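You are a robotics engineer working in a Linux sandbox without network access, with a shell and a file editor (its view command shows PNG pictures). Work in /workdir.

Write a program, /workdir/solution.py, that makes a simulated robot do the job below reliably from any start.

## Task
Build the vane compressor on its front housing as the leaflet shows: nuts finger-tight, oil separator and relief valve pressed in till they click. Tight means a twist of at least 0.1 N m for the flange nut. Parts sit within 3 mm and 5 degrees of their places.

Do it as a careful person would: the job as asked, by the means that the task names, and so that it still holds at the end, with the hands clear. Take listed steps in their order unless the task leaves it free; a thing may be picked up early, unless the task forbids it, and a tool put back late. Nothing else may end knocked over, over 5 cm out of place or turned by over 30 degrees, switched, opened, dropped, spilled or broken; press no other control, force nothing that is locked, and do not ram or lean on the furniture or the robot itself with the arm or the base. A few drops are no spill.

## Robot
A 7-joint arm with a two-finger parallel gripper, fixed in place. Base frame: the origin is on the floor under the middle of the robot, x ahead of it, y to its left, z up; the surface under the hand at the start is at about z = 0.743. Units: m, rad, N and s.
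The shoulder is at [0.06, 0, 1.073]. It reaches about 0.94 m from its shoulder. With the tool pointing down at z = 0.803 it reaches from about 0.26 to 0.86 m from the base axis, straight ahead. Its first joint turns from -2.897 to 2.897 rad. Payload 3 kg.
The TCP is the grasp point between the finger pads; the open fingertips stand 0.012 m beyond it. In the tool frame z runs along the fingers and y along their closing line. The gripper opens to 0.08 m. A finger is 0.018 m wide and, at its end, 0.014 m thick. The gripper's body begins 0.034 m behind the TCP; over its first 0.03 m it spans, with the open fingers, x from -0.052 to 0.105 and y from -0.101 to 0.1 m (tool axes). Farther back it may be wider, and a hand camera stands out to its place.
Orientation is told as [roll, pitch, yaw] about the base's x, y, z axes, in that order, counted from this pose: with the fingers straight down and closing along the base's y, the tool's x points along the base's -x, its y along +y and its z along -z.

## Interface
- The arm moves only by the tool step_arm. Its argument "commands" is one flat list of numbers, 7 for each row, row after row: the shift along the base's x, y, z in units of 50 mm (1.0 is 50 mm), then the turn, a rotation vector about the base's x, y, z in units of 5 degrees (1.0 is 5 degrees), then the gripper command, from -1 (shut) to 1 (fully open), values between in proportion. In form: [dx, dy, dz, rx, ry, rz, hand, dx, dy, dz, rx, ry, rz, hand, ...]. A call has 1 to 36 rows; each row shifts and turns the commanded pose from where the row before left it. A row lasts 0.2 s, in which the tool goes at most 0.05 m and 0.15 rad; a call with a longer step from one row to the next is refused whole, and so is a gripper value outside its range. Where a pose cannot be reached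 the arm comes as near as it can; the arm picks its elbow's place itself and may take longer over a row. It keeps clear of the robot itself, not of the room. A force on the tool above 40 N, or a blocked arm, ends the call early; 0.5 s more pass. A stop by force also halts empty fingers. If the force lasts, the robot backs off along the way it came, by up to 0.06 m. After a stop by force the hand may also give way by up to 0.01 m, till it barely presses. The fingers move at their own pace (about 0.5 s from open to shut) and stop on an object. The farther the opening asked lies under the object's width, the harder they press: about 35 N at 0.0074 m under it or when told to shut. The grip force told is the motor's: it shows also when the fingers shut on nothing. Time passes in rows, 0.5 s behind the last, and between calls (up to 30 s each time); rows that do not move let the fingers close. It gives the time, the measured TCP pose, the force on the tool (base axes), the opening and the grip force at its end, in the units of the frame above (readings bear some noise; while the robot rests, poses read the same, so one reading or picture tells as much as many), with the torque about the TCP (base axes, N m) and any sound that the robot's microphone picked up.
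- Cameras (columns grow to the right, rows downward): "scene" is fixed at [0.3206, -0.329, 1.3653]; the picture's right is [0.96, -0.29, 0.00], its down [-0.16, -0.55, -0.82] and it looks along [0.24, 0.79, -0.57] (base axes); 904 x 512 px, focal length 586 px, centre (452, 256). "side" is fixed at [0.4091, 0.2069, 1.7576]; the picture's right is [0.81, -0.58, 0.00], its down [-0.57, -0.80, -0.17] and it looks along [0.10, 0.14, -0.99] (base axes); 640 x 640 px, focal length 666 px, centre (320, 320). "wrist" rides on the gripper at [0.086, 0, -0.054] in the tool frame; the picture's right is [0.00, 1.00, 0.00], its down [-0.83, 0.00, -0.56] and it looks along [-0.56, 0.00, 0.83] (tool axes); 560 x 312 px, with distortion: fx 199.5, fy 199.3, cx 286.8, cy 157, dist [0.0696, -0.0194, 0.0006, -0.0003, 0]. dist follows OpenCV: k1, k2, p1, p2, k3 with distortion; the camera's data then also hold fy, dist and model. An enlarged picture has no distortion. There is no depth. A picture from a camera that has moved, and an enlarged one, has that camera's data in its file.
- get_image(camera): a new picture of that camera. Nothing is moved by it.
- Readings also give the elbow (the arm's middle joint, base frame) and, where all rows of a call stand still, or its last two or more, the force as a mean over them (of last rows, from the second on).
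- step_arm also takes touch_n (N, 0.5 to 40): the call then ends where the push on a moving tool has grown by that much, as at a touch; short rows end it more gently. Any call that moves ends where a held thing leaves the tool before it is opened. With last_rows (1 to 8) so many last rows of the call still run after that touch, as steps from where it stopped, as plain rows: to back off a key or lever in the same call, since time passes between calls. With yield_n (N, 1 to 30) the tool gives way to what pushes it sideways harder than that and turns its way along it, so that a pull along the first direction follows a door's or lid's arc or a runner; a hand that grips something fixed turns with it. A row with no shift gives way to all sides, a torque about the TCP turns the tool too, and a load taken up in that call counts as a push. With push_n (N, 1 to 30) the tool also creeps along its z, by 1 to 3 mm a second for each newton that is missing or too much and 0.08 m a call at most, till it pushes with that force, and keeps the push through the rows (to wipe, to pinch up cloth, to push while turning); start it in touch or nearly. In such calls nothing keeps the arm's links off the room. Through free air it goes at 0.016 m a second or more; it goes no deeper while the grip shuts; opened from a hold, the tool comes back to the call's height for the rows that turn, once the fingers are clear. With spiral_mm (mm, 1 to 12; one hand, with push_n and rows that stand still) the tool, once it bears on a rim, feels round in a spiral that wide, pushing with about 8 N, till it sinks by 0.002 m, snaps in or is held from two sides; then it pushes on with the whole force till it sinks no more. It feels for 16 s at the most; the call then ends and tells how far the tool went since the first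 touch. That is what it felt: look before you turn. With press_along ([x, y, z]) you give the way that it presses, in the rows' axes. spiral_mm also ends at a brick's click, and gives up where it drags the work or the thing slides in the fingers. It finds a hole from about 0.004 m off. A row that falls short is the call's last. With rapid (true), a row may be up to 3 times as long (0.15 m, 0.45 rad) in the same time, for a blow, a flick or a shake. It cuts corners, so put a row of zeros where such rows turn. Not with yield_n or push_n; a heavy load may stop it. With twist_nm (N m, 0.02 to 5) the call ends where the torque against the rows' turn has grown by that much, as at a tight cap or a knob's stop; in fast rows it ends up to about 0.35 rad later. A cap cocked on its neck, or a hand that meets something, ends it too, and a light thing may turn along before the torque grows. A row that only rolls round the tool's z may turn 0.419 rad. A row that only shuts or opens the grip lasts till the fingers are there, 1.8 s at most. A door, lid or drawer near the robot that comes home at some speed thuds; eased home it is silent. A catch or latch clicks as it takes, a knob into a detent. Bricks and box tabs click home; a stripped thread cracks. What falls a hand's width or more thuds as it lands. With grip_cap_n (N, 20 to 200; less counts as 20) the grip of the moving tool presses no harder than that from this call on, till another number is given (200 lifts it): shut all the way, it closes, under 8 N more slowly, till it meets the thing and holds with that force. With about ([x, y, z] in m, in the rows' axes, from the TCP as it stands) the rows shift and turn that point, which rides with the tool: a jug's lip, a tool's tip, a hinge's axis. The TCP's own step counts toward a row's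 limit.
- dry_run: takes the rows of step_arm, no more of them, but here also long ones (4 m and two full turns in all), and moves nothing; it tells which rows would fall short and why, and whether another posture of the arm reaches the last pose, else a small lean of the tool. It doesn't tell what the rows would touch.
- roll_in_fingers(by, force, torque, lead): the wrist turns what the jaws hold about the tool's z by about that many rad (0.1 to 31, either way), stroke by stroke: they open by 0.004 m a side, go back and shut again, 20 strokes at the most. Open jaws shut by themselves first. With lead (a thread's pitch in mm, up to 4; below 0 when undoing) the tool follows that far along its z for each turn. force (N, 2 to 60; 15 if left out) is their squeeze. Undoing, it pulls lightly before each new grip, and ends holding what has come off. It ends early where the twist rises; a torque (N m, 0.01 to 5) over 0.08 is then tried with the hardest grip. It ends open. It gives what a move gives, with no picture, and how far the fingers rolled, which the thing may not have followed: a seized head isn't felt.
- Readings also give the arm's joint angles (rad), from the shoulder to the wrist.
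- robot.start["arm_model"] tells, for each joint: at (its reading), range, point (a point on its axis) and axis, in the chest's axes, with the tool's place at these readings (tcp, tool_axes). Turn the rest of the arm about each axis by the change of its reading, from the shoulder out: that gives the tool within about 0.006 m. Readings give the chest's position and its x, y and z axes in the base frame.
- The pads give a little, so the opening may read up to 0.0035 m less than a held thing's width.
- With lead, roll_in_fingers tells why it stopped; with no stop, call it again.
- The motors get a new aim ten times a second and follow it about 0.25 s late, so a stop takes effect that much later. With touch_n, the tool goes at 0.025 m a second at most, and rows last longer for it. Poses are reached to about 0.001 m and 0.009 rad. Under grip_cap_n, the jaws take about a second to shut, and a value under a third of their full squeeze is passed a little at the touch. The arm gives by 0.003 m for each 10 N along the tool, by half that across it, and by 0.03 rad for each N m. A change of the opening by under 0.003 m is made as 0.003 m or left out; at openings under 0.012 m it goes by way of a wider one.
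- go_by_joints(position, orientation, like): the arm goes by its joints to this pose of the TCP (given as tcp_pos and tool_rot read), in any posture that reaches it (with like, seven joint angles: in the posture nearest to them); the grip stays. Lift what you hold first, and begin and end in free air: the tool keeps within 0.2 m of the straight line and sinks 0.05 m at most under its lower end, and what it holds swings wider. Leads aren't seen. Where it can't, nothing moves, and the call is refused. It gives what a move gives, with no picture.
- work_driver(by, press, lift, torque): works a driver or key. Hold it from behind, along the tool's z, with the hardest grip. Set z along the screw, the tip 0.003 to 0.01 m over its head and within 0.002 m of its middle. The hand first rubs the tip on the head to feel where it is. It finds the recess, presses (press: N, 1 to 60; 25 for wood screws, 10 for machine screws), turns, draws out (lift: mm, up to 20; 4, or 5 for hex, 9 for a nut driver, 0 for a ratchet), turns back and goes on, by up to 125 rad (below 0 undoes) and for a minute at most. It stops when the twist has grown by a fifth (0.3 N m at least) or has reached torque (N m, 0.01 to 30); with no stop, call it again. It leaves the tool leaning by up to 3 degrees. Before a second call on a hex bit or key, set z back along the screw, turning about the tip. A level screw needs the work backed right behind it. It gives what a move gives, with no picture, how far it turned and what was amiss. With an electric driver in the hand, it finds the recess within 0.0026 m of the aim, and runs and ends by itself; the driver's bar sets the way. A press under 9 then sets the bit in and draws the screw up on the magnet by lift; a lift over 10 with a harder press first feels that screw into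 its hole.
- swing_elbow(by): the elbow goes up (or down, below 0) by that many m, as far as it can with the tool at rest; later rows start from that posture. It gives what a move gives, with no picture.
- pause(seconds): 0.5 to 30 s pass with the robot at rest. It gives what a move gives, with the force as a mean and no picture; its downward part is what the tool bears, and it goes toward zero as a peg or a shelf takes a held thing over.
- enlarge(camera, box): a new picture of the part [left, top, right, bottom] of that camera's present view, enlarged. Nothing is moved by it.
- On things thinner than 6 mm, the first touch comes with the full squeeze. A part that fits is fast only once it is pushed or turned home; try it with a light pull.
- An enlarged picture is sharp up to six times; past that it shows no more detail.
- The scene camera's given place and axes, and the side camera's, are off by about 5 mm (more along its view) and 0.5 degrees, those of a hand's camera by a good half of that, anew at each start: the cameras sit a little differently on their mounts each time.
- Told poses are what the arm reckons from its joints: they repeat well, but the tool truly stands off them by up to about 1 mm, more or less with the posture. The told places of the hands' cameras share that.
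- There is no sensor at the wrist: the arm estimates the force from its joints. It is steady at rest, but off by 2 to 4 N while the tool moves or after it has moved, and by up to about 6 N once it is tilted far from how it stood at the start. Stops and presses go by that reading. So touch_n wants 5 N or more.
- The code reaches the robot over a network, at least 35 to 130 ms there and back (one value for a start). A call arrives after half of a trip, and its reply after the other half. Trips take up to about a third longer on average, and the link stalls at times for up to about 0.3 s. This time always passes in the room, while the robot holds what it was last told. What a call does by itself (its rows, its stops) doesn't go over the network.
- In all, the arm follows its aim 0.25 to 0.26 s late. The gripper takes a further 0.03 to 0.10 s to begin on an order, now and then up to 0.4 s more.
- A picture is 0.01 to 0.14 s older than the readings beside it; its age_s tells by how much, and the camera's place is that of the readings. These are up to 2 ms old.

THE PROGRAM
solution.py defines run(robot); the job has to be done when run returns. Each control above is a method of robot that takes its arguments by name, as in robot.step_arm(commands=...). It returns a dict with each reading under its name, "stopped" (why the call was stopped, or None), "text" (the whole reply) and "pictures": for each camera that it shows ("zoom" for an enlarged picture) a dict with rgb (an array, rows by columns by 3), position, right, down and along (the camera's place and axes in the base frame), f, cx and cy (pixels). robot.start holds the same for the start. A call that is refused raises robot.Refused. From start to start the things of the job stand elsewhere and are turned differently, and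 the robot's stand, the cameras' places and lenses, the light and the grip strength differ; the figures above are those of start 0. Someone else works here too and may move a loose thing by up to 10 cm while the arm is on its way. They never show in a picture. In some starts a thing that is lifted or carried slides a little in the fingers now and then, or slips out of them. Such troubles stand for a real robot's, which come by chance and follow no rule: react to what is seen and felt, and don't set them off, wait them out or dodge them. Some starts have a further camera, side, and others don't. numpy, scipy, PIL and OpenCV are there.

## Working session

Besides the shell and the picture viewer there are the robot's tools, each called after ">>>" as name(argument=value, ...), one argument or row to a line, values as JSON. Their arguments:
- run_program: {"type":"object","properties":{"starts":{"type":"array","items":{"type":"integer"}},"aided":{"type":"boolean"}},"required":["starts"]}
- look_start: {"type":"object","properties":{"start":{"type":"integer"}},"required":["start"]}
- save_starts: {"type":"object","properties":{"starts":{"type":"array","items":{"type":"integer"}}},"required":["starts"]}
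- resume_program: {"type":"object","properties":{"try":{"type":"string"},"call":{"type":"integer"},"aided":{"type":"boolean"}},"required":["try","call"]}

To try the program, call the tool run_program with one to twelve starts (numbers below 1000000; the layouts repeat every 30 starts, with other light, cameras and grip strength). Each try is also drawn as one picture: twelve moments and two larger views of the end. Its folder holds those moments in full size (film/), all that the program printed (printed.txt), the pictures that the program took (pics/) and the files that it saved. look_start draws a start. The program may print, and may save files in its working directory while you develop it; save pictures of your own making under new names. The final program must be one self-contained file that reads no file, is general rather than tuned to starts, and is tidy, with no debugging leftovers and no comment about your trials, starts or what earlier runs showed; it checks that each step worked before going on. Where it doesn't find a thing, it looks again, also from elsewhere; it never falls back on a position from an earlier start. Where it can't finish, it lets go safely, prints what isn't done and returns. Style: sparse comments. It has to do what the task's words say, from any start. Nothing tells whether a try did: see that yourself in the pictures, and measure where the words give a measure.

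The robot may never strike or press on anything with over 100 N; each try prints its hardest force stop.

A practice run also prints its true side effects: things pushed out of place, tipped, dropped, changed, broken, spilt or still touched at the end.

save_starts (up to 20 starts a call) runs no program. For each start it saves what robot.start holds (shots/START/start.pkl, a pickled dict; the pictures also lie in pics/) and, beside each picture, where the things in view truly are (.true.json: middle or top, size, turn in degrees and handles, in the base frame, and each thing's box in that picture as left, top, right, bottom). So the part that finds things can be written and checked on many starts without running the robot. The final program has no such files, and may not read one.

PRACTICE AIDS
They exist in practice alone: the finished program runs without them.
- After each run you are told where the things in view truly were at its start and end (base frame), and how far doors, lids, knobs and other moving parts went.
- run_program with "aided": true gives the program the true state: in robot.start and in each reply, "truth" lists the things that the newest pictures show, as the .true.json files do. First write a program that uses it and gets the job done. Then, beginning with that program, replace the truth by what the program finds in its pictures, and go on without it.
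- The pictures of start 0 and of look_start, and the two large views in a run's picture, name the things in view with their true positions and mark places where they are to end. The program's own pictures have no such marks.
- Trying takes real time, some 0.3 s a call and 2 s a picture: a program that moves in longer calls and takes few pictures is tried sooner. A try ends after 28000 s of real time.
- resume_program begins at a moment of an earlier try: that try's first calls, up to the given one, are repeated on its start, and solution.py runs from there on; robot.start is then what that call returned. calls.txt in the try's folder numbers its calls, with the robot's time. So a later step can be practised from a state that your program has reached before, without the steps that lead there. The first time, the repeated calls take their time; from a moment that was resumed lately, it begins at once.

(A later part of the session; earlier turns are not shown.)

View /tmp/m.png

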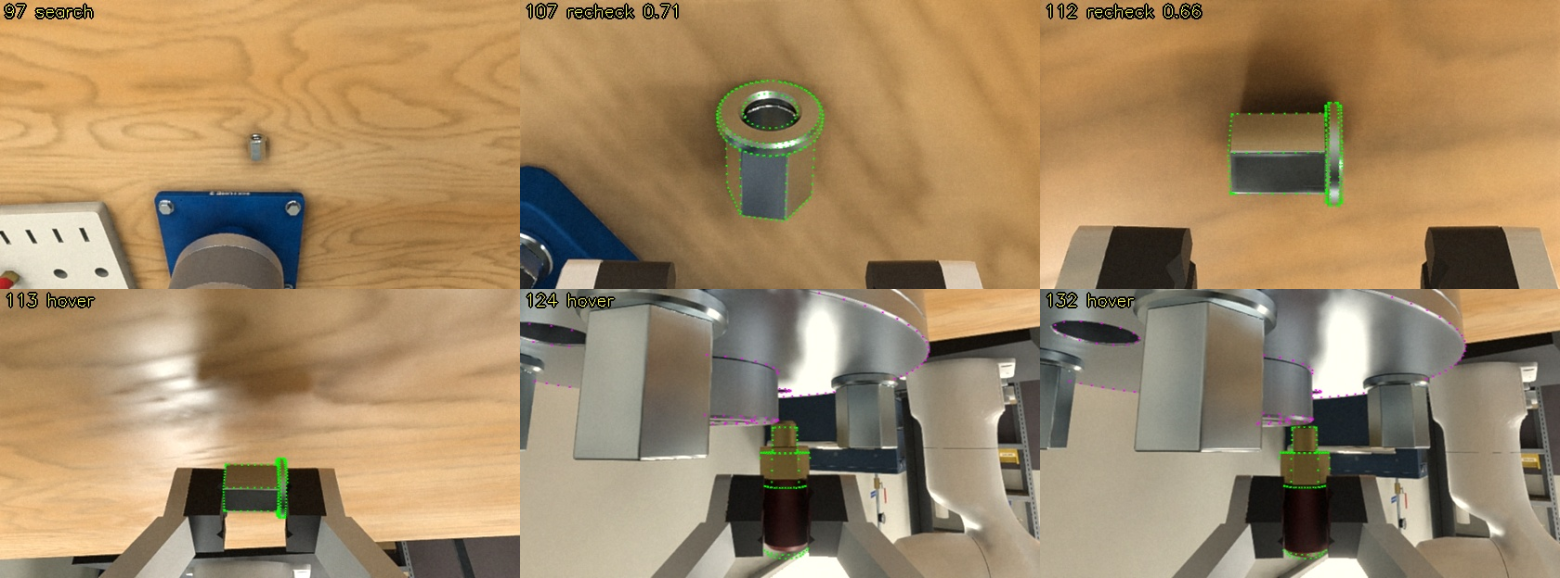

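```bash
cd /workdir && ls . src dev && wc -l src/* && cat src/h_job.py
```

```text
.:
__pycache__
dev
pics
runs
shots
solution.py
src
start0

dev:
b.sh
brief.py
build.sh
debug.py
drop.py
ed.py
g1.py
g2.py
g3.py
g4.py
g5.py
geo.py
lib.py
log.sh
mont.py
plot.py
resume.py
show.sh
survey_data.py
t1.py
t10.py
t11.py
t12.py
t13.py
t14.py
t15.py
t16.py
t17.py
t18.py
t19.py
t2.py
t20.py
t21.py
t22.py
t23.py
t24.py
t25.py
t26.py
t27.py
t28.py
t29.py
t3.py
t4.py
t5.py
t6.py
t7.py
t8.py
t9.py
x0.py
x1.py
x2.py

src:
a_core.py
b_parts.py
c_vision.py
d_arm.py
e_bench.py
f_survey.py
g_plan.py
h_job.py
    90 src/a_core.py
   267 src/b_parts.py
   336 src/c_vision.py
   255 src/d_arm.py
   128 src/e_bench.py
   320 src/f_survey.py
   223 src/g_plan.py
   477 src/h_job.py
  2096 total


# ---------------------------------------------------------------- job

# Each step: part, host, place in the host's frame, mouth, depths and guide (see Seat).
STEPS = (
    [(BEARING, HOUSING, shift(z=-15.5), 15.5, (2.5, 1.7), HOUSING),
     (CYLINDER, HOUSING, shift(), STUD_TOP, (STUD_TOP, 45), HOUSING),
     (ROTOR, HOUSING, shift(z=-38), 40, (40, 30), CYLINDER)]
    + [(VANE, ROTOR, spin(k * SLOT_PITCH) @ shift(18, 8, 38), 39.5, (24, 15, 7), ROTOR) for k in range(2, 7)]
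    + [(SLEEVE, CYLINDER, shift(*p), 40, (22, 15, 9), CYLINDER) for p in SLEEVE_HOLES]
    + [(PLATE, HOUSING, shift(z=40), 26, (26, 18), CYLINDER),
       (BEARING, PLATE, shift(z=10), 15.5, (2.5, 1.7), PLATE)]
    + [(NUT, HOUSING, shift(*STUDS[k][:2], 54), STUD_TOP - 54, (1.5, -1.5), PLATE) for k in (0, 2, 1, 3)]
    + [(VALVE, PLATE, shift(*VALVE_PORT, 6), 8, (8, 2.2), PLATE),
       (SEPARATOR, PLATE, shift(*SEPARATOR_PORT, 6), 8, (8, 4), PLATE)])
SNAP_FITS = (VALVE, SEPARATOR)
ATTEMPTS = 20
HOVER = 12
FLUSH = 1.8
PRESS_FORCE = 31
FREE_THREAD = 36.3
SHAFT_GRIP = FINGERTIP + 88
NUT_GRIP = FINGERTIP + 13.3
STROKE, STROKE_END = 240 * DEG, -1.75


class Builder:
    def __init__(self, robot):
        self.bench = Bench()
        self.arm = Arm(robot, self.bench)
        self.survey = Survey(self.arm, self.bench)
        self.planner = Planner(self.arm, self.bench)
        self.done = 0
        self.width = 0.0
        self.last_seen = {}

    def build(self):
        self.survey.take_stock()
        checkpoint(self)  #DBG
        fitted = {HOUSING: self.survey.housing}
        fitted.update({t.shape: t for t in self.bench.things if not t.loose})  #DBG
        seated = {step[0]: [] for step in STEPS}
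        for shape, host, local, mouth, depths, guide in STEPS[self.done:]:
            note('=====', shape.name, self.done, self.arm.reading['t'])  #DBG
            seat = Seat(shape, fitted[host], local, mouth, depths, fitted[guide])
            fitted[shape] = self.install(seat)
            seated[shape].append((seat, fitted[shape]))
            if shape is VANE:
                self.index_rotor(fitted[ROTOR], [vane for _, vane in seated[VANE]])
            if shape is NUT and len(seated[NUT]) == len(STUDS):
                # Each nut slackens the earlier ones a little, so all get a second turn.
                for seat, nut in seated[NUT]:
                    nut.slack = True
                    self.install(seat, nut)
            self.done += 1
            after_step(self)  #DBG

    def install(self, seat, part=None):
        arm, target = self.arm, seat
        for _ in range(ATTEMPTS):
            try:
                if not part:
                    target = target if arm.held else self.fetch(seat)
                    part = self.deliver(target, seat)
                if part and self.finish(part, seat):
                    part.loose = False
                    return part
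                if part and part.loose:
                    part = None
            except Slipped as trouble:
                print(trouble)
                lost, part = arm.held or part, None
                where = apply(arm.load_pose, lost.shape.middle) if arm.held else lost.centre
                if arm.held and norm((where - seat.pose[:3, 3])[:2]) < 6:
                    part, lost.pose = lost, seat.pose
                else:
                    self.miss(lost, where)
                arm.held = None
            except Setback as trouble:
                print(trouble)
        raise Unfinished(f'the {seat.shape.name} could not be fitted')

    def miss(self, part, where):
        self.bench.things.remove(part)
        self.last_seen[part.shape] = where

    def handiest(self, spots, part):
        """Spots for a part, those with room round them and within easy reach first."""
        obstacles = np.vstack([self.bench.clutter] + [apply(pose, shape.feelers) for shape, pose in self.bench.others(part)])
        crowded = np.maximum(110 - cKDTree(obstacles[:, :2]).query(spots[:, :2])[0], 0)
        remote = abs(norm(spots[:, :2], axis=1) - 520)
        return spots[np.argsort(0.1 * crowded ** 2 + 2 * remote + 0.3 * norm(spots - part.centre, axis=1))]

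    def rests(self, part):
        """Places where a part can be set down to be taken anew."""
        tray = self.survey.tray
        for place in RACKED[VANE] if part.shape is VANE else ():
            if all(norm((t.centre - apply(tray.pose, place))[:2]) > 10 for t in self.bench.things if t is not part):
                yield Seat(VANE, tray, shift(*place), TRAY_TOP - place[2], (11, 7))
        spots = lattice(np.arange(-250, 301, 25), np.arange(-270, -89, 20), [-FACE_HEIGHT])
        yield Spot(part.shape, self.handiest(apply(self.survey.housing.pose, spots), part)[0])

    def ways_out(self, part):
        """Shifts that bring a part to where it can be taken, the shortest first."""
        for length in (25, 45, 70, 100, 135):
            goals = self.handiest(part.centre + [polar(length, k * 15 * DEG) for k in range(24)], part)
            yield from (way for way in goals - part.centre if self.planner.can_take(part, way))

    def drag_out(self, part):
        """Draws a part out of a tight or far corner with a fingertip; False if there is no room for that."""
        arm = self.arm
        for way in itertools.islice(self.ways_out(part), 6):
            for stroke in (way, way / 2, way / 4):
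                plan = self.planner.drag(part, stroke) if norm(stroke) > 10 else None
                if plan:
                    tool, gap = plan
                    note('drag', stroke @ self.survey.housing.pose[:3, :3], gap, desc(inv(self.survey.housing.pose) @ tool @ DOWN), round(strain(tool), 2))  #DBG
                    arm.travel(shift(z=25) @ tool, gap)
                    self.miss(part, part.centre + stroke)
                    arm.move(shift(z=-6) @ tool, 2.5, touch_n=7)
                    arm.move(shift(z=arm.pose[2, 3] - tool[2, 3] - 2.5) @ tool)
                    note('  on top', (arm.pose - tool)[:3, 3], arm.force)  #DBG
                    arm.nudge(stroke, 4, touch_n=18)
                    note('  dragged', (arm.pose - tool)[:3, 3], arm.force, arm.reading['stopped'])  #DBG
                    arm.nudge(30 * EZ, 8)
                    return True
        return False

    def choose_plan(self, seat):
        """The easiest way to fill a seat: straight from where a part lies, else by way of a rest."""
        parts = sorted(self.bench.loose(seat.shape), key=lambda p: p.setbacks)
        parts = [p for p in parts if norm((p.centre - seat.pose[:3, 3])[:2]) < 12] or parts
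        if seat.shape is BEARING:
            # One behind the housing goes first, before the compressor grows in front of it.
            parts = [min(parts, key=lambda p: (p.setbacks // 4, norm(p.centre - self.survey.on_table(0, 110))))]
        ways = itertools.chain(((0, part, seat) for part in parts),
                               ((3, part, rest) for part in parts for rest in self.rests(part)))
        cheapest, best = np.inf, None
        for detour, part, place in ways:
            extra = detour + part.setbacks
            plan = self.planner.plan(part, place) if extra + 1.7 < cheapest else None
            if plan and plan.cost + extra < cheapest:
                cheapest, best = plan.cost + extra, plan
        if not best:
            parts[0].setbacks += 4
            if not self.drag_out(parts[0]) and len(self.bench.loose(seat.shape)) == 1:
                self.miss(parts[0], parts[0].centre)
            raise Setback(f'the {seat.shape.name} lay where the fingers cannot take it')
        return best

    def fetch(self, seat):
        """Takes up a part for the seat; returns the place to which this grasp can bring it."""
        arm, shape = self.arm, seat.shape
        lacking = len(self.bench.loose(shape)) < sum(step[0] is shape for step in STEPS[self.done:])
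        if lacking and shape in self.last_seen and self.survey.search_near(shape, self.last_seen[shape]):
            del self.last_seen[shape]
        if not self.bench.loose(shape) and not self.survey.search_everywhere(shape):
            raise Unfinished(f'no {shape.name} is in sight')
        plan = self.choose_plan(seat)
        part = plan.part
        part.setbacks += 1
        self.planner.thwarted.append(plan.tool)
        note('plan', round(plan.cost, 2), type(plan.seat).__name__, plan.seat is seat, 'part', desc(inv(self.survey.housing.pose) @ part.pose), 'grasp', desc(plan.grasp.pose @ DOWN), plan.opening, 'lean', round(tilt(plan.tool @ DOWN) / DEG), 'strain', round(strain(plan.tool), 2))  #DBG
        local = inv(part.pose) @ plan.tool
        top = apply(part.pose, shape.feelers)[:, 2].max()
        arm.travel(shift(z=top + 12 - FINGER.lowest(plan.tool)) @ plan.tool, plan.opening)
        self.recheck(part)
        tool = part.pose @ local
        if norm(between(plan.tool, tool)) > 0.25 or self.planner.crowding(tool, plan.opening, part) == np.inf:
            raise Setback(f'the {shape.name} has moved')
        if arm.follow(glide(arm.aim, placed(tool, [*tool[:2, 3], arm.aim[2, 3]]), 10)) or arm.move(tool, 5, touch_n=9):
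            if arm.pose[2, 3] > tool[2, 3] + 2:
                self.survey.review(part.centre)
                raise Setback(f'the fingers met something above the {shape.name}')
        else:
            arm.settle(tool, tolerance=0.8, tries=2)
        arm.grip(0)
        note('  gripped', round(arm.gap, 1), arm.reading['grasp_force'], arm.force)  #DBG
        if abs(arm.gap + 1 - plan.grasp.width) > 2:
            if part.setbacks > 1 and arm.gap < 2:
                self.miss(part, part.centre)
            arm.grip(plan.opening)
            raise Setback(f'the grip on the {shape.name} failed')
        self.planner.thwarted.clear()
        error = inv(tool) @ arm.pose
        arm.grasp = plan.grasp.pose @ shift(error[0, 3], 0, error[2, 3]) @ turn(EY * error[0, 2])
        arm.held, arm.held_gap, arm.clicks, self.width = part, arm.gap, 0, plan.grasp.width
        arm.nudge(20 * EZ, 8)
        return plan.seat

    def recheck(self, part):
        """Measures a part afresh just before it is taken."""
        shape, screens = part.shape, self.bench.others(part)
        view = self.arm.look(part.centre, shape.radius + 8)
        sight = spin(heading(part.centre - view.eye))
        poses = [refine(shape, part.pose, [view], slack, sight, screens) for slack in (RESTING, SIDEWAYS)]
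        stances = headings(shape, placed(part.pose, EZ * part.pose[2, 3]), shape.fold if tilt(part.pose) < 0.05 else 1)
        fits = [(match(shape, p, [view], screens), p) for p in poses]
        fits += detect(shape, view, stances, part.centre, 10, screens=screens)
        score, pose = max(fits, key=lambda f: f[0] - 0.03 * norm(apply(f[1], shape.middle) - part.centre))
        pose = nearest_twin(shape, pose, part.pose)
        note('  recheck', round(score, 2), (pose - part.pose)[:3, 3], round(between(part.pose, pose)[2] / DEG, 1)); show(view, [(shape, pose)], screens, f'recheck {score:.2f}')  #DBG
        if score < 0.4:
            self.miss(part, part.centre)
            raise Setback(f'the {shape.name} is no longer where it was')
        part.pose = pose

    def deliver(self, target, seat):
        """Brings the held part to the target, or else to a rest; returns it if it is now on its seat."""
        arm, part = self.arm, self.arm.held
        for place in itertools.chain([target], self.rests(part)):
            for attempt in range(3):
                goal, opening = self.line_up(place)
                if goal is None:
                    break
                if self.lead_in(place, goal, attempt):
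                    if place is seat:
                        self.fasten(part, seat)
                    self.let_go(opening)
                    if isinstance(place, Spot):
                        self.miss(part, place.point)
                    elif place is not seat:
                        part.pose = place.pose
                    return part if place is seat else None
        raise Setback(f'the {part.shape.name} cannot be set down')

    def line_up(self, place):
        """Holds the part over a place and measures both; returns where to let it go and the opening for that."""
        arm, part = self.arm, self.arm.held
        drift, measured = np.zeros(3), False
        for _ in range(4):
            _, tool, opening = self.planner.release_pose(part, arm.grasp, self.width, place)
            if tool is None:
                break
            goal = tool @ inv(arm.grasp)
            over = shift(z=place.depth(goal) + HOVER) @ tool
            if measured and norm(over[:3, 3] - arm.aim[:3, 3]) < 6 and norm(between(over, arm.aim)) < 0.07:
                return shift(*drift) @ goal, opening
            arm.travel(over)
            view = arm.look(apply(arm.load_pose, part.shape.middle) - 15 * EZ, max(part.shape.radius + 15, 45))
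            if part.shape is not VANE:
                self.measure_grasp(view)
            measured = True
            if place.guide:
                drift = self.drift(place.guide, view, arm.load_pose, part)
            show(view, [(part.shape, arm.load_pose)] + ([(place.guide.shape, shift(*drift) @ place.guide.pose)] if place.guide else []), self.bench.others(part, place.guide), 'hover')  #DBG
        return None, None

    def measure_grasp(self, view):
        """Finds how the part sits in the fingers: as it was taken or slid down, else also shifted and turned."""
        arm, shape, pose = self.arm, self.arm.held.shape, self.arm.load_pose
        screens = self.bench.others(arm.held)
        frame = spin(heading(arm.pose[:3, 1]) - np.pi / 2)
        large = shape.size > 60
        sliding = np.array([1e-3, 1, 5, 1e-5, 1e-5, 0.2 if large else 1e-5])
        free = sliding + [3, 0, 0, 0.1 * large, 0.2, 0]

        def fit(starts, slack):
            fits = [refine(shape, p, [view], slack, frame, screens) for p in starts]
            return best_of((match(shape, p, [view], screens), p) for p in fits)

        score, seen = fit([shift(z=-z) @ pose for z in (0, 3.5, 7, 10.5)], sliding)
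        note('  in hand', round(score, 2), (apply(seen, shape.middle) - apply(pose, shape.middle)) @ frame[:3, :3])  #DBG
        for swings in ([0], np.arange(-45, 46, 7.5) * DEG):
            other, turned = fit([about(apply(arm.pose, 5 * EZ), frame[:3, 1] * a) @ seen for a in swings], free)
            clear = other > score + 0.1 and (score < 0.45 or norm(between(seen, turned)) > 4 * DEG)
            if clear or large and len(swings) == 1:
                score, seen = other, turned
            if score > 0.45:
                break
        d = (apply(seen, shape.middle) - apply(pose, shape.middle)) @ frame[:3, :3]  #DBG
        if score < 0.5 or norm(d) > 1.2 or norm(between(pose, seen)) > 1.5 * DEG: note('  grasp now', f'{score:.2f}({d[0]:.1f},{d[1]:.1f},{d[2]:.1f}){norm(between(pose, seen)) / DEG:.1f}deg')  #DBG
        if score > 0.3:
            arm.grasp = inv(seen) @ arm.pose

    def drift(self, guide, view, pose, part):
        """How far the guide seems shifted in this view, with the part at this pose in front of it."""
        screens = self.bench.others(guide, part) + [(part.shape, pose)]
        slack = RESTING if view.pose[2, 2] < -0.45 else SIDEWAYS * [1, 1, 1, 1, 1, 1e-5]
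        seen = refine(guide.shape, guide.pose, [view], slack, spin(heading(view.pose[:3, 2])), screens)
        if guide.shape is ROTOR and match(ROTOR, seen, [view], screens) < 0.6:
            fits = [refine(ROTOR, guide.pose @ spin(a * DEG), [view], screens=screens) for a in range(-32, 33, 8)]
            seen = best_of((match(ROTOR, p, [view], screens), p) for p in fits)[1]
        drift = seen[:3, 3] - guide.pose[:3, 3]
        note('  drift', guide.shape.name, np.array(evidence(guide.shape, seen, [view], screens)), drift, round(between(guide.pose, seen)[2] / DEG, 1), 'yaw', round(heading(-self.arm.pose[:3, 0]) / DEG))  #DBG
        if norm(drift) > 3.5 or match(guide.shape, seen, [view], screens) < 0.3:
            return np.zeros(3)
        if guide.shape is ROTOR:
            guide.pose = placed(seen, guide.pose[:3, 3])
        return drift

    def lead_in(self, place, goal, attempt):
        """Lowers the part by feel; True once it is far enough in to be let go."""
        arm, shape = self.arm, self.arm.held.shape
        depth, tool = place.depth(goal), goal @ arm.grasp
        foot = apply(inv(tool), apply(goal, shape.middle) - EZ * shape.middle[2])
        arm.settle(shift(z=depth + 3) @ tool, foot)
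        heights = np.r_[np.arange(depth + 2, depth - 6, -1.2), np.arange(depth - 6, 0, -3)]
        arm.follow([shift(z=h) @ tool for h in (*heights[heights > 0], 0, -0.7)], touch_n=8)
        note('  led in', round(place.depth(arm.load_pose), 1), 'of', round(depth, 1), bool(arm.reading['stopped']), arm.force, (apply(arm.pose, foot) - apply(tool, foot))[:2])  #DBG
        enough = min(place.depths[-1], depth) - 1
        if place.depth(arm.load_pose) < enough and place.guide:
            arm.press(9)
            note('  eased in', round(place.depth(arm.load_pose), 1))  #DBG
        if place.depth(arm.load_pose) < enough and attempt and place.guide:
            arm.feel_in()
            note('  felt in', round(place.depth(arm.load_pose), 1), (apply(arm.pose, foot) - apply(tool, foot)) @ tool[:3, :3])  #DBG
        return place.depth(arm.load_pose) > enough

    def fasten(self, part, seat):
        arm = self.arm
        if part.shape in SNAP_FITS:
            arm.press(22)
        elif part.shape is BEARING:
            arm.press(10)
        elif part.shape is NUT:
            self.run_down(part, seat, FREE_THREAD)

    def let_go(self, opening):
        arm = self.arm
        if arm.held:
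            arm.held.pose, arm.held = arm.load_pose, None
        for _ in range(3):
            with suppress(Blocked):
                arm.grip(opening)
                arm.nudge(30 * EZ, 10)
                return

    def index_rotor(self, rotor, vanes):
        """Turns the rotor on by one slot.

        The oval's narrow side pushes the newest vane right in, and the next slot comes clear of the studs.
        """
        arm, axis = self.arm, rotor.pose[:3, 3]
        goal = heading(self.survey.housing.pose[:3, 0]) - len(vanes) * SLOT_PITCH
        for _ in range(4):
            angle = wrap(heading(rotor.pose[:3, 0]) - goal)
            if abs(angle) < 3 * DEG:
                return
            _, azimuth, twist = posture(arm.aim)
            tool = tool_pose(axis + SHAFT_GRIP * EZ, azimuth + np.clip(twist, 0, 2.5))
            with suppress(Setback):
                arm.travel(shift(z=24) @ tool, 28)
                arm.move(tool, 5, touch_n=9)
                arm.grip(0)
                if abs(arm.gap - 15.5) < 1.5:
                    with suppress(Blocked):
                        arm.roll(angle, 0)
                    note('  indexed', round(angle / DEG), arm.gap, arm.force, arm.reading['moment'], arm.reading['stopped'])  #DBG
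                    for thing in (rotor, *vanes):
                        thing.pose = about(axis, between(tool, arm.pose) * EZ) @ thing.pose
            self.let_go(28)
        raise Unfinished('the rotor does not turn')

    def run_down(self, nut, seat, free_turn):
        """Turns the gripped nut, at last in short steps, till it resists so that its corners pry the jaws apart.

        That takes the full squeeze times the width of a flat, over 0.2 N m.
        """
        arm = self.arm
        flats = min(arm.gap, 12.5)
        for _ in range(60):
            room = posture(arm.aim)[2] - STROKE_END
            if room < 0.25:
                arm.roll(-STROKE, 20)
                room += STROKE
                if abs(arm.aim[2, 3] - seat.pose[2, 3] - NUT_GRIP) > 0.3:
                    arm.move(placed(arm.aim, [*arm.aim[:2, 3], seat.pose[2, 3] + NUT_GRIP]), 3)
            angle = np.clip(free_turn, 0.25, room)
            free_turn -= angle
            arm.roll(angle, 0)
            if free_turn < 0 or abs(arm.gap - flats) > 0.7: note('  turned', round(free_turn, 1), round(arm.gap, 1), arm.force, arm.reading['moment'][2], round(arm.pose[2, 3] - seat.pose[2, 3] - FINGERTIP, 1))  #DBG
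            if abs(arm.gap - flats) > 0.7:
                nut.slack = arm.gap < flats
                return

    def tighten(self, nut, seat, height):
        arm = self.arm
        point = [*nut.pose[:2, 3], seat.pose[2, 3] + NUT_GRIP]
        tools = [tool_pose(point, heading(nut.pose[:3, 0]) + k * 60 * DEG) for k in range(6)]
        tool = min(tools, key=lambda t: abs(posture(t)[2] - 0.3))
        arm.travel(shift(z=height + 12) @ tool, 20)
        arm.move(tool, 5, touch_n=8)
        arm.grip(0)
        self.run_down(nut, seat, (height - 1) * FREE_THREAD / seat.mouth)
        arm.grip(20)
        arm.nudge(30 * EZ, 10)

    def finish(self, part, seat):
        """Sees the part home on its seat; False if it will not go."""
        # A black vane in its black slot is easier to feel than to see.
        height = FLUSH if part.shape is VANE else self.gauge(part, seat)
        for _ in range(3):
            if height < FLUSH and not part.slack:
                break
            if part.shape is NUT:
                self.tighten(part, seat, height)
                height = self.gauge(part, seat)
            else:
                height = self.press_home(part, seat)
                part.slack = part.shape in SNAP_FITS and not self.arm.clicks and height > 0.7
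                self.gauge(part, seat, height)
        return height < FLUSH and not part.slack

    def gauge(self, part, seat, felt=None):
        """Looks for the part on its seat; returns how far it stands proud. If in doubt, it is felt for first."""
        shape, screens = part.shape, self.bench.others(part)
        top = apply(seat.pose, EZ * shape.high[2])
        for view in itertools.islice(self.survey.watch(top, max(shape.radius, 45), [part]), 3):
            drift = self.drift(seat.guide, view, seat.pose, part)
            home = shift(*drift) @ seat.pose
            starts = [home @ spin(a) for a in np.arange(0, 1.2, 0.2)] if shape.fold > 2 else [home]
            fits = [refine(shape, p, [view], screens=screens, spread=1) for p in starts]
            score, pose = best_of((match(shape, p, [view], screens) * (norm((p - home)[:2, 3]) < 2.6), p) for p in fits)
            note('  gauge', np.array(evidence(shape, pose, [view], screens)), desc(inv(home) @ pose))  #DBG
            rising, cocked = np.array([[1e-3, 1e-3, 5, 1e-5, 1e-5, 1], [1, 1, 1, 0.1, 0.1, 1]])
            fits = [refine(shape, shift(z=h) @ placed(pose, home[:3, 3]), [view], rising, screens=screens)
                    for h in (np.arange(2.5, seat.mouth + 2, 3) if felt is None else [felt]) if score < 0.6 and h > FLUSH]
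            fits = [refine(shape, p, [view], slack, screens=screens, spread=spread)
                    for p in fits for slack, spread in ((RESTING, 0.5), (cocked, 1.5))]
            fits = [p for p in fits if p[2, 3] > home[2, 3] + FLUSH and norm((p - home)[:2, 3]) < 2.6]
            note('     raised', [(round(float(p[2, 3] - home[2, 3]), 1), round(float(match(shape, p, [view], screens)), 2)) for p in fits])  #DBG
            score, pose = best_of([(score, pose)] + [(match(shape, p, [view], screens) - 0.05, p) for p in fits])
            show(view, [(shape, pose)], screens, f'gauge {score:.2f} {pose[2, 3] - home[2, 3]:.1f}')  #DBG
            note('  gauged', round(score, 2), round(pose[2, 3] - home[2, 3], 1) + 0)  #DBG
            if score > (0.25 if shape is SLEEVE else 0.35):
                part.pose = nearest_twin(shape, shift(*-drift) @ pose, seat.pose)
                return pose[2, 3] - home[2, 3]
        if felt is None and shape is not NUT:
            return seat.mouth
        raise Slipped(f'the {shape.name} is not on its seat')

    def press_home(self, part, seat):
        """Presses on the part with the fingertips; returns how far it still stands proud."""
        arm, shape = self.arm, part.shape
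        gap = 16 if shape in (BEARING, PLATE) else 0
        spots = {CYLINDER: [(42, 0), (-42, 0)], VANE: [(3, 0), (3, 3)]}.get(shape, [(0, 0)])
        tools = [(0, tool_pose(apply(seat.pose, [*spot, shape.high[2] + FINGERTIP + 1]), yaw))
                 for spot in spots for yaw in heading(seat.pose[:3, 0]) + np.arange(24) * 15 * DEG]
        tool = self.planner.easiest(tools, [(0, gap)], part)[1]
        if tool is None:
            raise Setback(f'the fingers cannot get at the top of the {shape.name}')
        arm.travel(shift(z=seat.mouth - seat.depth(part.pose) + 6) @ tool, gap)
        arm.move(tool, 5, touch_n=7)
        height = arm.pose[2, 3] - tool[2, 3] + 1
        if shape is BEARING or shape in SNAP_FITS:
            height = arm.press(PRESS_FORCE)[2, 3] - tool[2, 3] + 1
        elif height > FLUSH:
            height = arm.press(12)[2, 3] - tool[2, 3] + 1
        note('  pressed to', round(height, 1))  #DBG
        arm.nudge(25 * EZ, 10)
        return height

    def withdraw(self):
        """Sets down what the hand still holds and takes the hand clear."""
        arm = self.arm
        if arm.held:
            spot = list(self.rests(arm.held))[-1].point
            with suppress(Setback):
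                arm.travel(placed(arm.aim, spot + 150 * EZ))
                arm.nudge(-150 * EZ, 4, touch_n=7)
            arm.held = None
            arm.grip(self.width + 10)
        arm.park()


def run(robot):
    builder = Builder(robot)
    try:
        builder.build()
    except (Setback, Unfinished, robot.Refused) as trouble:
        print(f'Stopped: {trouble}')
    with suppress(Setback, robot.Refused):
        builder.withdraw()
    left = [step[0].name for step in STEPS[builder.done:]]
    print('Not fitted: ' + ', '.join(left) if left else 'The compressor is built.')
```

```bash
cd /workdir && cat src/g_plan.py
```

```text
# ---------------------------------------------------------------- grasps

PAD_HALF = 8.8
LEAST_OPENING = 12.5
MOST_LEAN = 48 * DEG
STEEP = (0, 10, 20, 30, 45)
ANY_PITCH = STEEP + (55, 65, 90, 135, 155, 180)
Grasp = namedtuple('Grasp', 'cost pose width')
Plan = namedtuple('Plan', 'cost part grasp tool opening seat release')


def pinches(width, span, floors, at=np.eye(4), breadth=0.0, overhangs=(), pitches=ANY_PITCH, cost=0.0):
    """Grasps that close along y on a strip that runs along z.

    floors: how near the pads come to the part's far end; overhangs: how far they reach past the strip's middle.
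    """
    strip = lattice(np.linspace(-0.4, 0.4, 3) * breadth, [0], np.arange(*span, 0.5))
    for pitch in sorted({sign * p * DEG for p in pitches for sign in (1, -1)}):
        extent = PAD_HALF * (abs(np.cos(pitch)) + abs(np.sin(pitch)))
        offsets = [0] + [sign * (extent - o) for o in overhangs for sign in (1, -1) if o < extent]
        for offset, floor in itertools.product(offsets, floors):
            height = floor + extent if abs(pitch) < 2 else span[1] - floor - extent
            pad = shift(offset, 0, height) @ turn(EY * pitch) @ DOWN
            contact = (abs(apply(inv(pad), strip)) < PAD_HALF).all(1).sum() / 6
            if contact > 2:
                weakness = (0.07 * max(12 - contact, 0) + 2 / contact + 0.04 * abs(offset)
                            + 0.03 * max(floor - max(span[1] - 21, floors[0]), 0))
                yield Grasp(cost + abs(pitch) + weakness, at @ pad @ shift(z=PAD_HALF - FINGERTIP), width)


@cache
def grasps(shape):
    walls = [(16.8, spin(a) @ shift(y=41.5) @ spin(b)) for a in (np.pi / 2, -np.pi / 2) for b in (0, np.pi)]
    walls += [(22.8, spin(a) @ shift(y=38.5) @ spin(b)) for a in (0, np.pi) for b in (0, np.pi)]
    families = {
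        BEARING: [pinches(24, (1, 14.6), (1.5, 4.5), overhangs=(10,))],
        CYLINDER: [pinches(width, (0, 40), (21, 26), at, pitches=STEEP, cost=width / 60) for width, at in walls],
        ROTOR: [pinches(16, (78, 102), (81, 85), spin(k * 14.4 * DEG), pitches=STEEP + (65, 90)) for k in range(5)]
        + [pinches(54.5, (38, 77), (47,), spin(k * 14.4 * DEG), pitches=(65, 90, 115), cost=1) for k in range(5)],
        VANE: [pinches(4, (1, 38.5), (12, 18, 27), breadth=14, overhangs=(6.5, 5)),
               pinches(16, (1, 38.5), (12, 18), spin(np.pi / 2), 2.2, (1.5,), cost=0.5)],
        SLEEVE: [pinches(13, (1, 38.4), (12, 18, 24), overhangs=(5.3,))],
        PLATE: [pinches(36, (14, 25.5), (15.5,), spin(k * 15 * DEG), pitches=STEEP) for k in range(24)],
        NUT: [pinches(13.5, (2.5, 18), (1.5, 7), breadth=7, overhangs=(5.8,)),
              pinches(17, (0, 2.5), (-5,), pitches=(135, 155, 180))],
        VALVE: [pinches(14, (18, 36.5), (12, 23, 28), spin(k * 15 * DEG), overhangs=(5.8,)) for k in range(4)],
        SEPARATOR: [pinches(22, (8, 41.5), (14, 23, 28), overhangs=(9.5,))]}[shape]
    if shape.size < 60:
        _, half, length = shape.high
        across_ends = shift(0, -half, length / 2) @ turn(-EX * np.pi / 2)
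        families.append(pinches(length, (0, 2 * half), (half / 4,), across_ends, 10, (4,), STEEP, cost=1))
    return sorted(itertools.chain(*families), key=lambda g: g.cost)


def rolled_level(shape, pose):
    """The pose of a part on its side, rolled so that its y is level if it is round or rolls as the fingers close."""
    rolls = (shape.fold == 0 or shape is NUT) and abs(pose[2, 2]) < 0.98
    return pose @ spin(np.arctan2(pose[2, 1], pose[2, 0])) if rolls else pose


def alike(a, b):
    """Whether two tool poses put the fingers in about the same places."""
    step = inv(a) @ b
    return norm(step[:3, 3]) < 8 and min(abs(step[1, 1]), step[2, 2]) > 0.96


class Seat:
    """Where a part goes, in its host's frame.

    mouth: the height over the seat at which the part begins to enter; depths: how far it is led in before
    it is let go, the deepest first; guide: the thing by which the camera finds the seat.
    """

    def __init__(self, shape, host, local, mouth, depths, guide=None):
        self.shape, self.host, self.local = shape, host, local
        self.mouth, self.depths, self.guide = mouth, depths, guide or host

    @property
    def pose(self):
        return self.host.pose @ self.local

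    def depth(self, pose):
        return self.mouth + (apply(self.pose, self.shape.middle) - apply(pose, self.shape.middle))[2]

    def placements(self, grasp):
        """(cost, pose) pairs in which the part can be let go."""
        poses = [self.pose @ twin for twin in self.shape.twins()]
        if self.shape is NUT:
            square = tilt(grasp @ DOWN) < 4 * DEG and norm(grasp[:2, 3]) < 2.2 and np.cos(6 * heading(grasp[:3, 0])) > 0
            poses = [pose for pose in poses if square and posture(pose @ grasp)[2] > 0]
        return [(0.01 * (self.depths[0] - depth), shift(z=self.mouth - depth) @ pose)
                for depth in self.depths for pose in poses]


class Spot:
    """A free place on the table, where a part is set down to be taken anew."""
    depths, guide = (-2,), None

    def __init__(self, shape, point):
        self.shape, self.point = shape, point

    def depth(self, pose):
        return self.point[2] - self.shape.lowest(pose)

    def placements(self, grasp):
        rocks = {BEARING: (0, 12, 24), NUT: (0, 10, 20), VANE: (), VALVE: (), SEPARATOR: ()}.get(self.shape, (0,))
        stances = [(angle * DEG, spin(k * 15 * DEG) @ turn(grasp[:3, 1] * sign * angle * DEG))
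                   for angle in rocks for sign in (1, -1) for k in range(24)]
        if self.shape in FALLEN:
            hinge = EX if abs(grasp[2, 1]) > 0.9 else grasp[:3, 1]
            for angle, sign, way in lattice((90, 115) if self.shape is NUT else (90,), (1, -1), (90, -90)):
                lying = turn(hinge * sign * angle * DEG)
                stances.append((2 + angle * DEG, spin(heading(self.point) + way * DEG - heading(lying[:3, 2])) @ lying))
        poses = [(cost, shift(*self.point - apply(s, self.shape.middle) * [1, 1, 0] - EZ * self.shape.lowest(s)) @ s)
                 for cost, s in stances]
        return [(cost + drop, shift(z=drop) @ pose) for cost, pose in poses for drop in (0, 4, 12)]


class Planner:
    """Chooses poses for the hand. thwarted holds those in which it has just failed to take a part."""

    def __init__(self, arm, bench):
        self.arm, self.bench = arm, bench
        self.thwarted = []

    def crowding(self, tool, gap, part, path=(np.eye(4),)):
        """The cost of what stands close to the hand along a path; infinite if the hand has no room."""
        costs = []
        for step in path:
            rooms = []
            for rise, least in ((0, 0.2), (3, 1.2), (9, 1.2), (25, 1.2)):
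                rooms.append(self.bench.hand_room(shift(z=rise) @ step @ tool, gap, [part]))
                if rooms[-1] < least or strain(step @ tool) > 1:
                    return np.inf
            clutter = self.bench.clutter_room(step @ tool, gap)
            costs.append(0.6 * ramp(rooms[1], 3.5, 1.2) + 0.4 * ramp(rooms[2], 9, 2)
                         + 1.5 * ramp(clutter, 25, 5) + 4 * (clutter < 3))
        return max(costs)

    def easiest(self, options, gaps, part, budget=np.inf, path=(np.eye(4),)):
        """Of (cost, tool) options and (cost, gap) openings the best that the arm can take, as (cost, tool, gap)."""
        ranked, now = [], sum(posture(self.arm.aim)[1:])
        for cost, tool in options:
            repeats = sum(alike(tool, other) for other in self.thwarted)
            if -tool[2, 2] > np.cos(MOST_LEAN) and abs(tool[2, 1]) < 0.55 and strain(tool) < 0.98 and repeats < 2:
                lean, azimuth, twist = posture(tool)
                effort = max(strain(tool), strain(shift(z=50) @ tool))
                ranked.append((cost + 0.5 * norm(lean) + 1.2 * effort ** 2 + abs(tool[2, 1]) + 1.5 * repeats
                               + 0.04 * abs(azimuth + twist - now) + 0.01 * (twist - MID_TWIST) ** 2, tool))
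        best = budget, None, None
        for cost, tool in sorted(ranked, key=lambda r: r[0]):
            if cost > best[0] - 0.05 or self.bench.room(HAND, tool, [part]) < 1:
                continue
            for extra, gap in gaps:
                if cost + extra < best[0]:
                    total = cost + extra + self.crowding(tool, gap, part, path)
                    if total < best[0] and not self.arm.fails_at(tool):
                        best = total, tool, gap
        return best

    def release_pose(self, part, grasp, width, seat, budget=np.inf):
        options = [(cost, pose @ grasp) for cost, pose in seat.placements(grasp)]
        gaps = [(0, max(width + 7, LEAST_OPENING)), (0.15, max(width + 4, LEAST_OPENING))]
        return self.easiest(options, gaps, part, budget)

    def choose(self, part, seat):
        shape, pose, best = part.shape, rolled_level(part.shape, part.pose), None
        for grasp in grasps(shape):
            if best and grasp.cost > (best.cost + best.grasp.cost) / 2:
                break
            if not any(-(p @ grasp.pose)[2, 2] > np.cos(MOST_LEAN) for _, p in seat.placements(grasp.pose)):
                continue
            gaps = [(0, grasp.width + 14), (0.15, grasp.width + 8), (0.6, grasp.width + 4.5)]
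            options = [(0, pose @ twin @ grasp.pose) for twin in shape.twins()]
            budget = (best.cost if best else np.inf) - grasp.cost
            taking, tool, gap = self.easiest(options, gaps, part, budget)
            bodies = [(HAND, grasp.pose)] + fingers(grasp.pose, grasp.width + 2.5)
            if tool is None or any(spacing(*body, shape, np.eye(4)) < 0 for body in bodies):
                continue
            giving, release, _ = self.release_pose(part, grasp.pose, grasp.width, seat, budget - taking)
            if release is not None:
                best = Plan(grasp.cost + taking + giving, part, grasp, tool, gap, seat, release)
        return best

    def plan(self, part, seat):
        """How to take a part so that it can be brought to the seat; None if there is no way."""
        for _ in range(15):
            plan = self.choose(part, seat)
            if not plan or self.arm.reaches(plan.tool) and self.arm.reaches(plan.release):
                return plan
        return None

    def can_take(self, part, way):
        """Whether the part can slide this way, and the hand has room to take it there."""
        shape, steps = part.shape, np.linspace(0, 1, int(norm(way) / 10) + 2)
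        rooms = [self.bench.room(shape, shift(*way * share + 3 * EZ) @ part.pose, [part]) for share in steps]
        if min(rooms) < min(rooms[0], 2) - 0.2 or not self.bench.bears(shape, shift(*way) @ part.pose, [part]):
            return False
        poses = [shift(*way) @ rolled_level(shape, part.pose) @ twin for twin in shape.twins()]
        return any(self.easiest([(0, pose @ grasp.pose) for pose in poses], [(0, grasp.width + 14)], part)[1] is not None
                   for grasp in grasps(shape))

    def drag(self, part, way):
        """How to draw a part along with a fingertip on its top, as tool pose and opening; None if there is no room."""
        path = [shift(*way * share) for share in np.linspace(0, 1, int(norm(way) / 12) + 2)]
        skin = apply(part.pose, part.shape.feelers) - part.centre
        top = part.centre + EZ * skin[norm(skin[:, :2], axis=1) < 13, 2].max(initial=0)
        facing = spin(heading(top - SHOULDER))
        leans = apply(facing, lattice((0, 0.15, -0.15), -np.r_[0, 0.1, 0.16:0.55:0.03, 0.6:0.85:0.07], [0]))
        plans = []
        for gap in (0, 80):
            options = []
            for yaw, lean, side in itertools.product(np.arange(36) * 10 * DEG, leans, (1, -1)):
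                tool = tool_pose(np.zeros(3), yaw, lean)
                tips = apply(tool, lattice([-PAD_HALF, PAD_HALF], side * (gap / 2 + np.array([0, 14])), [FINGERTIP]))
                contact = np.average(tips, axis=0, weights=np.exp((tips[:, 2].min() - tips[:, 2]) / 3))
                if side * tool[2, 1] < 0.03:
                    options.append((0, shift(*top - [*contact[:2], tips[:, 2].min()]) @ tool))
            plans.append(self.easiest(options, [(0, gap)], part, path=path))
        return next(((tool, gap) for _, tool, gap in sorted(plans, key=lambda p: p[0])
                     if tool is not None and self.arm.reaches(tool)), None)
```

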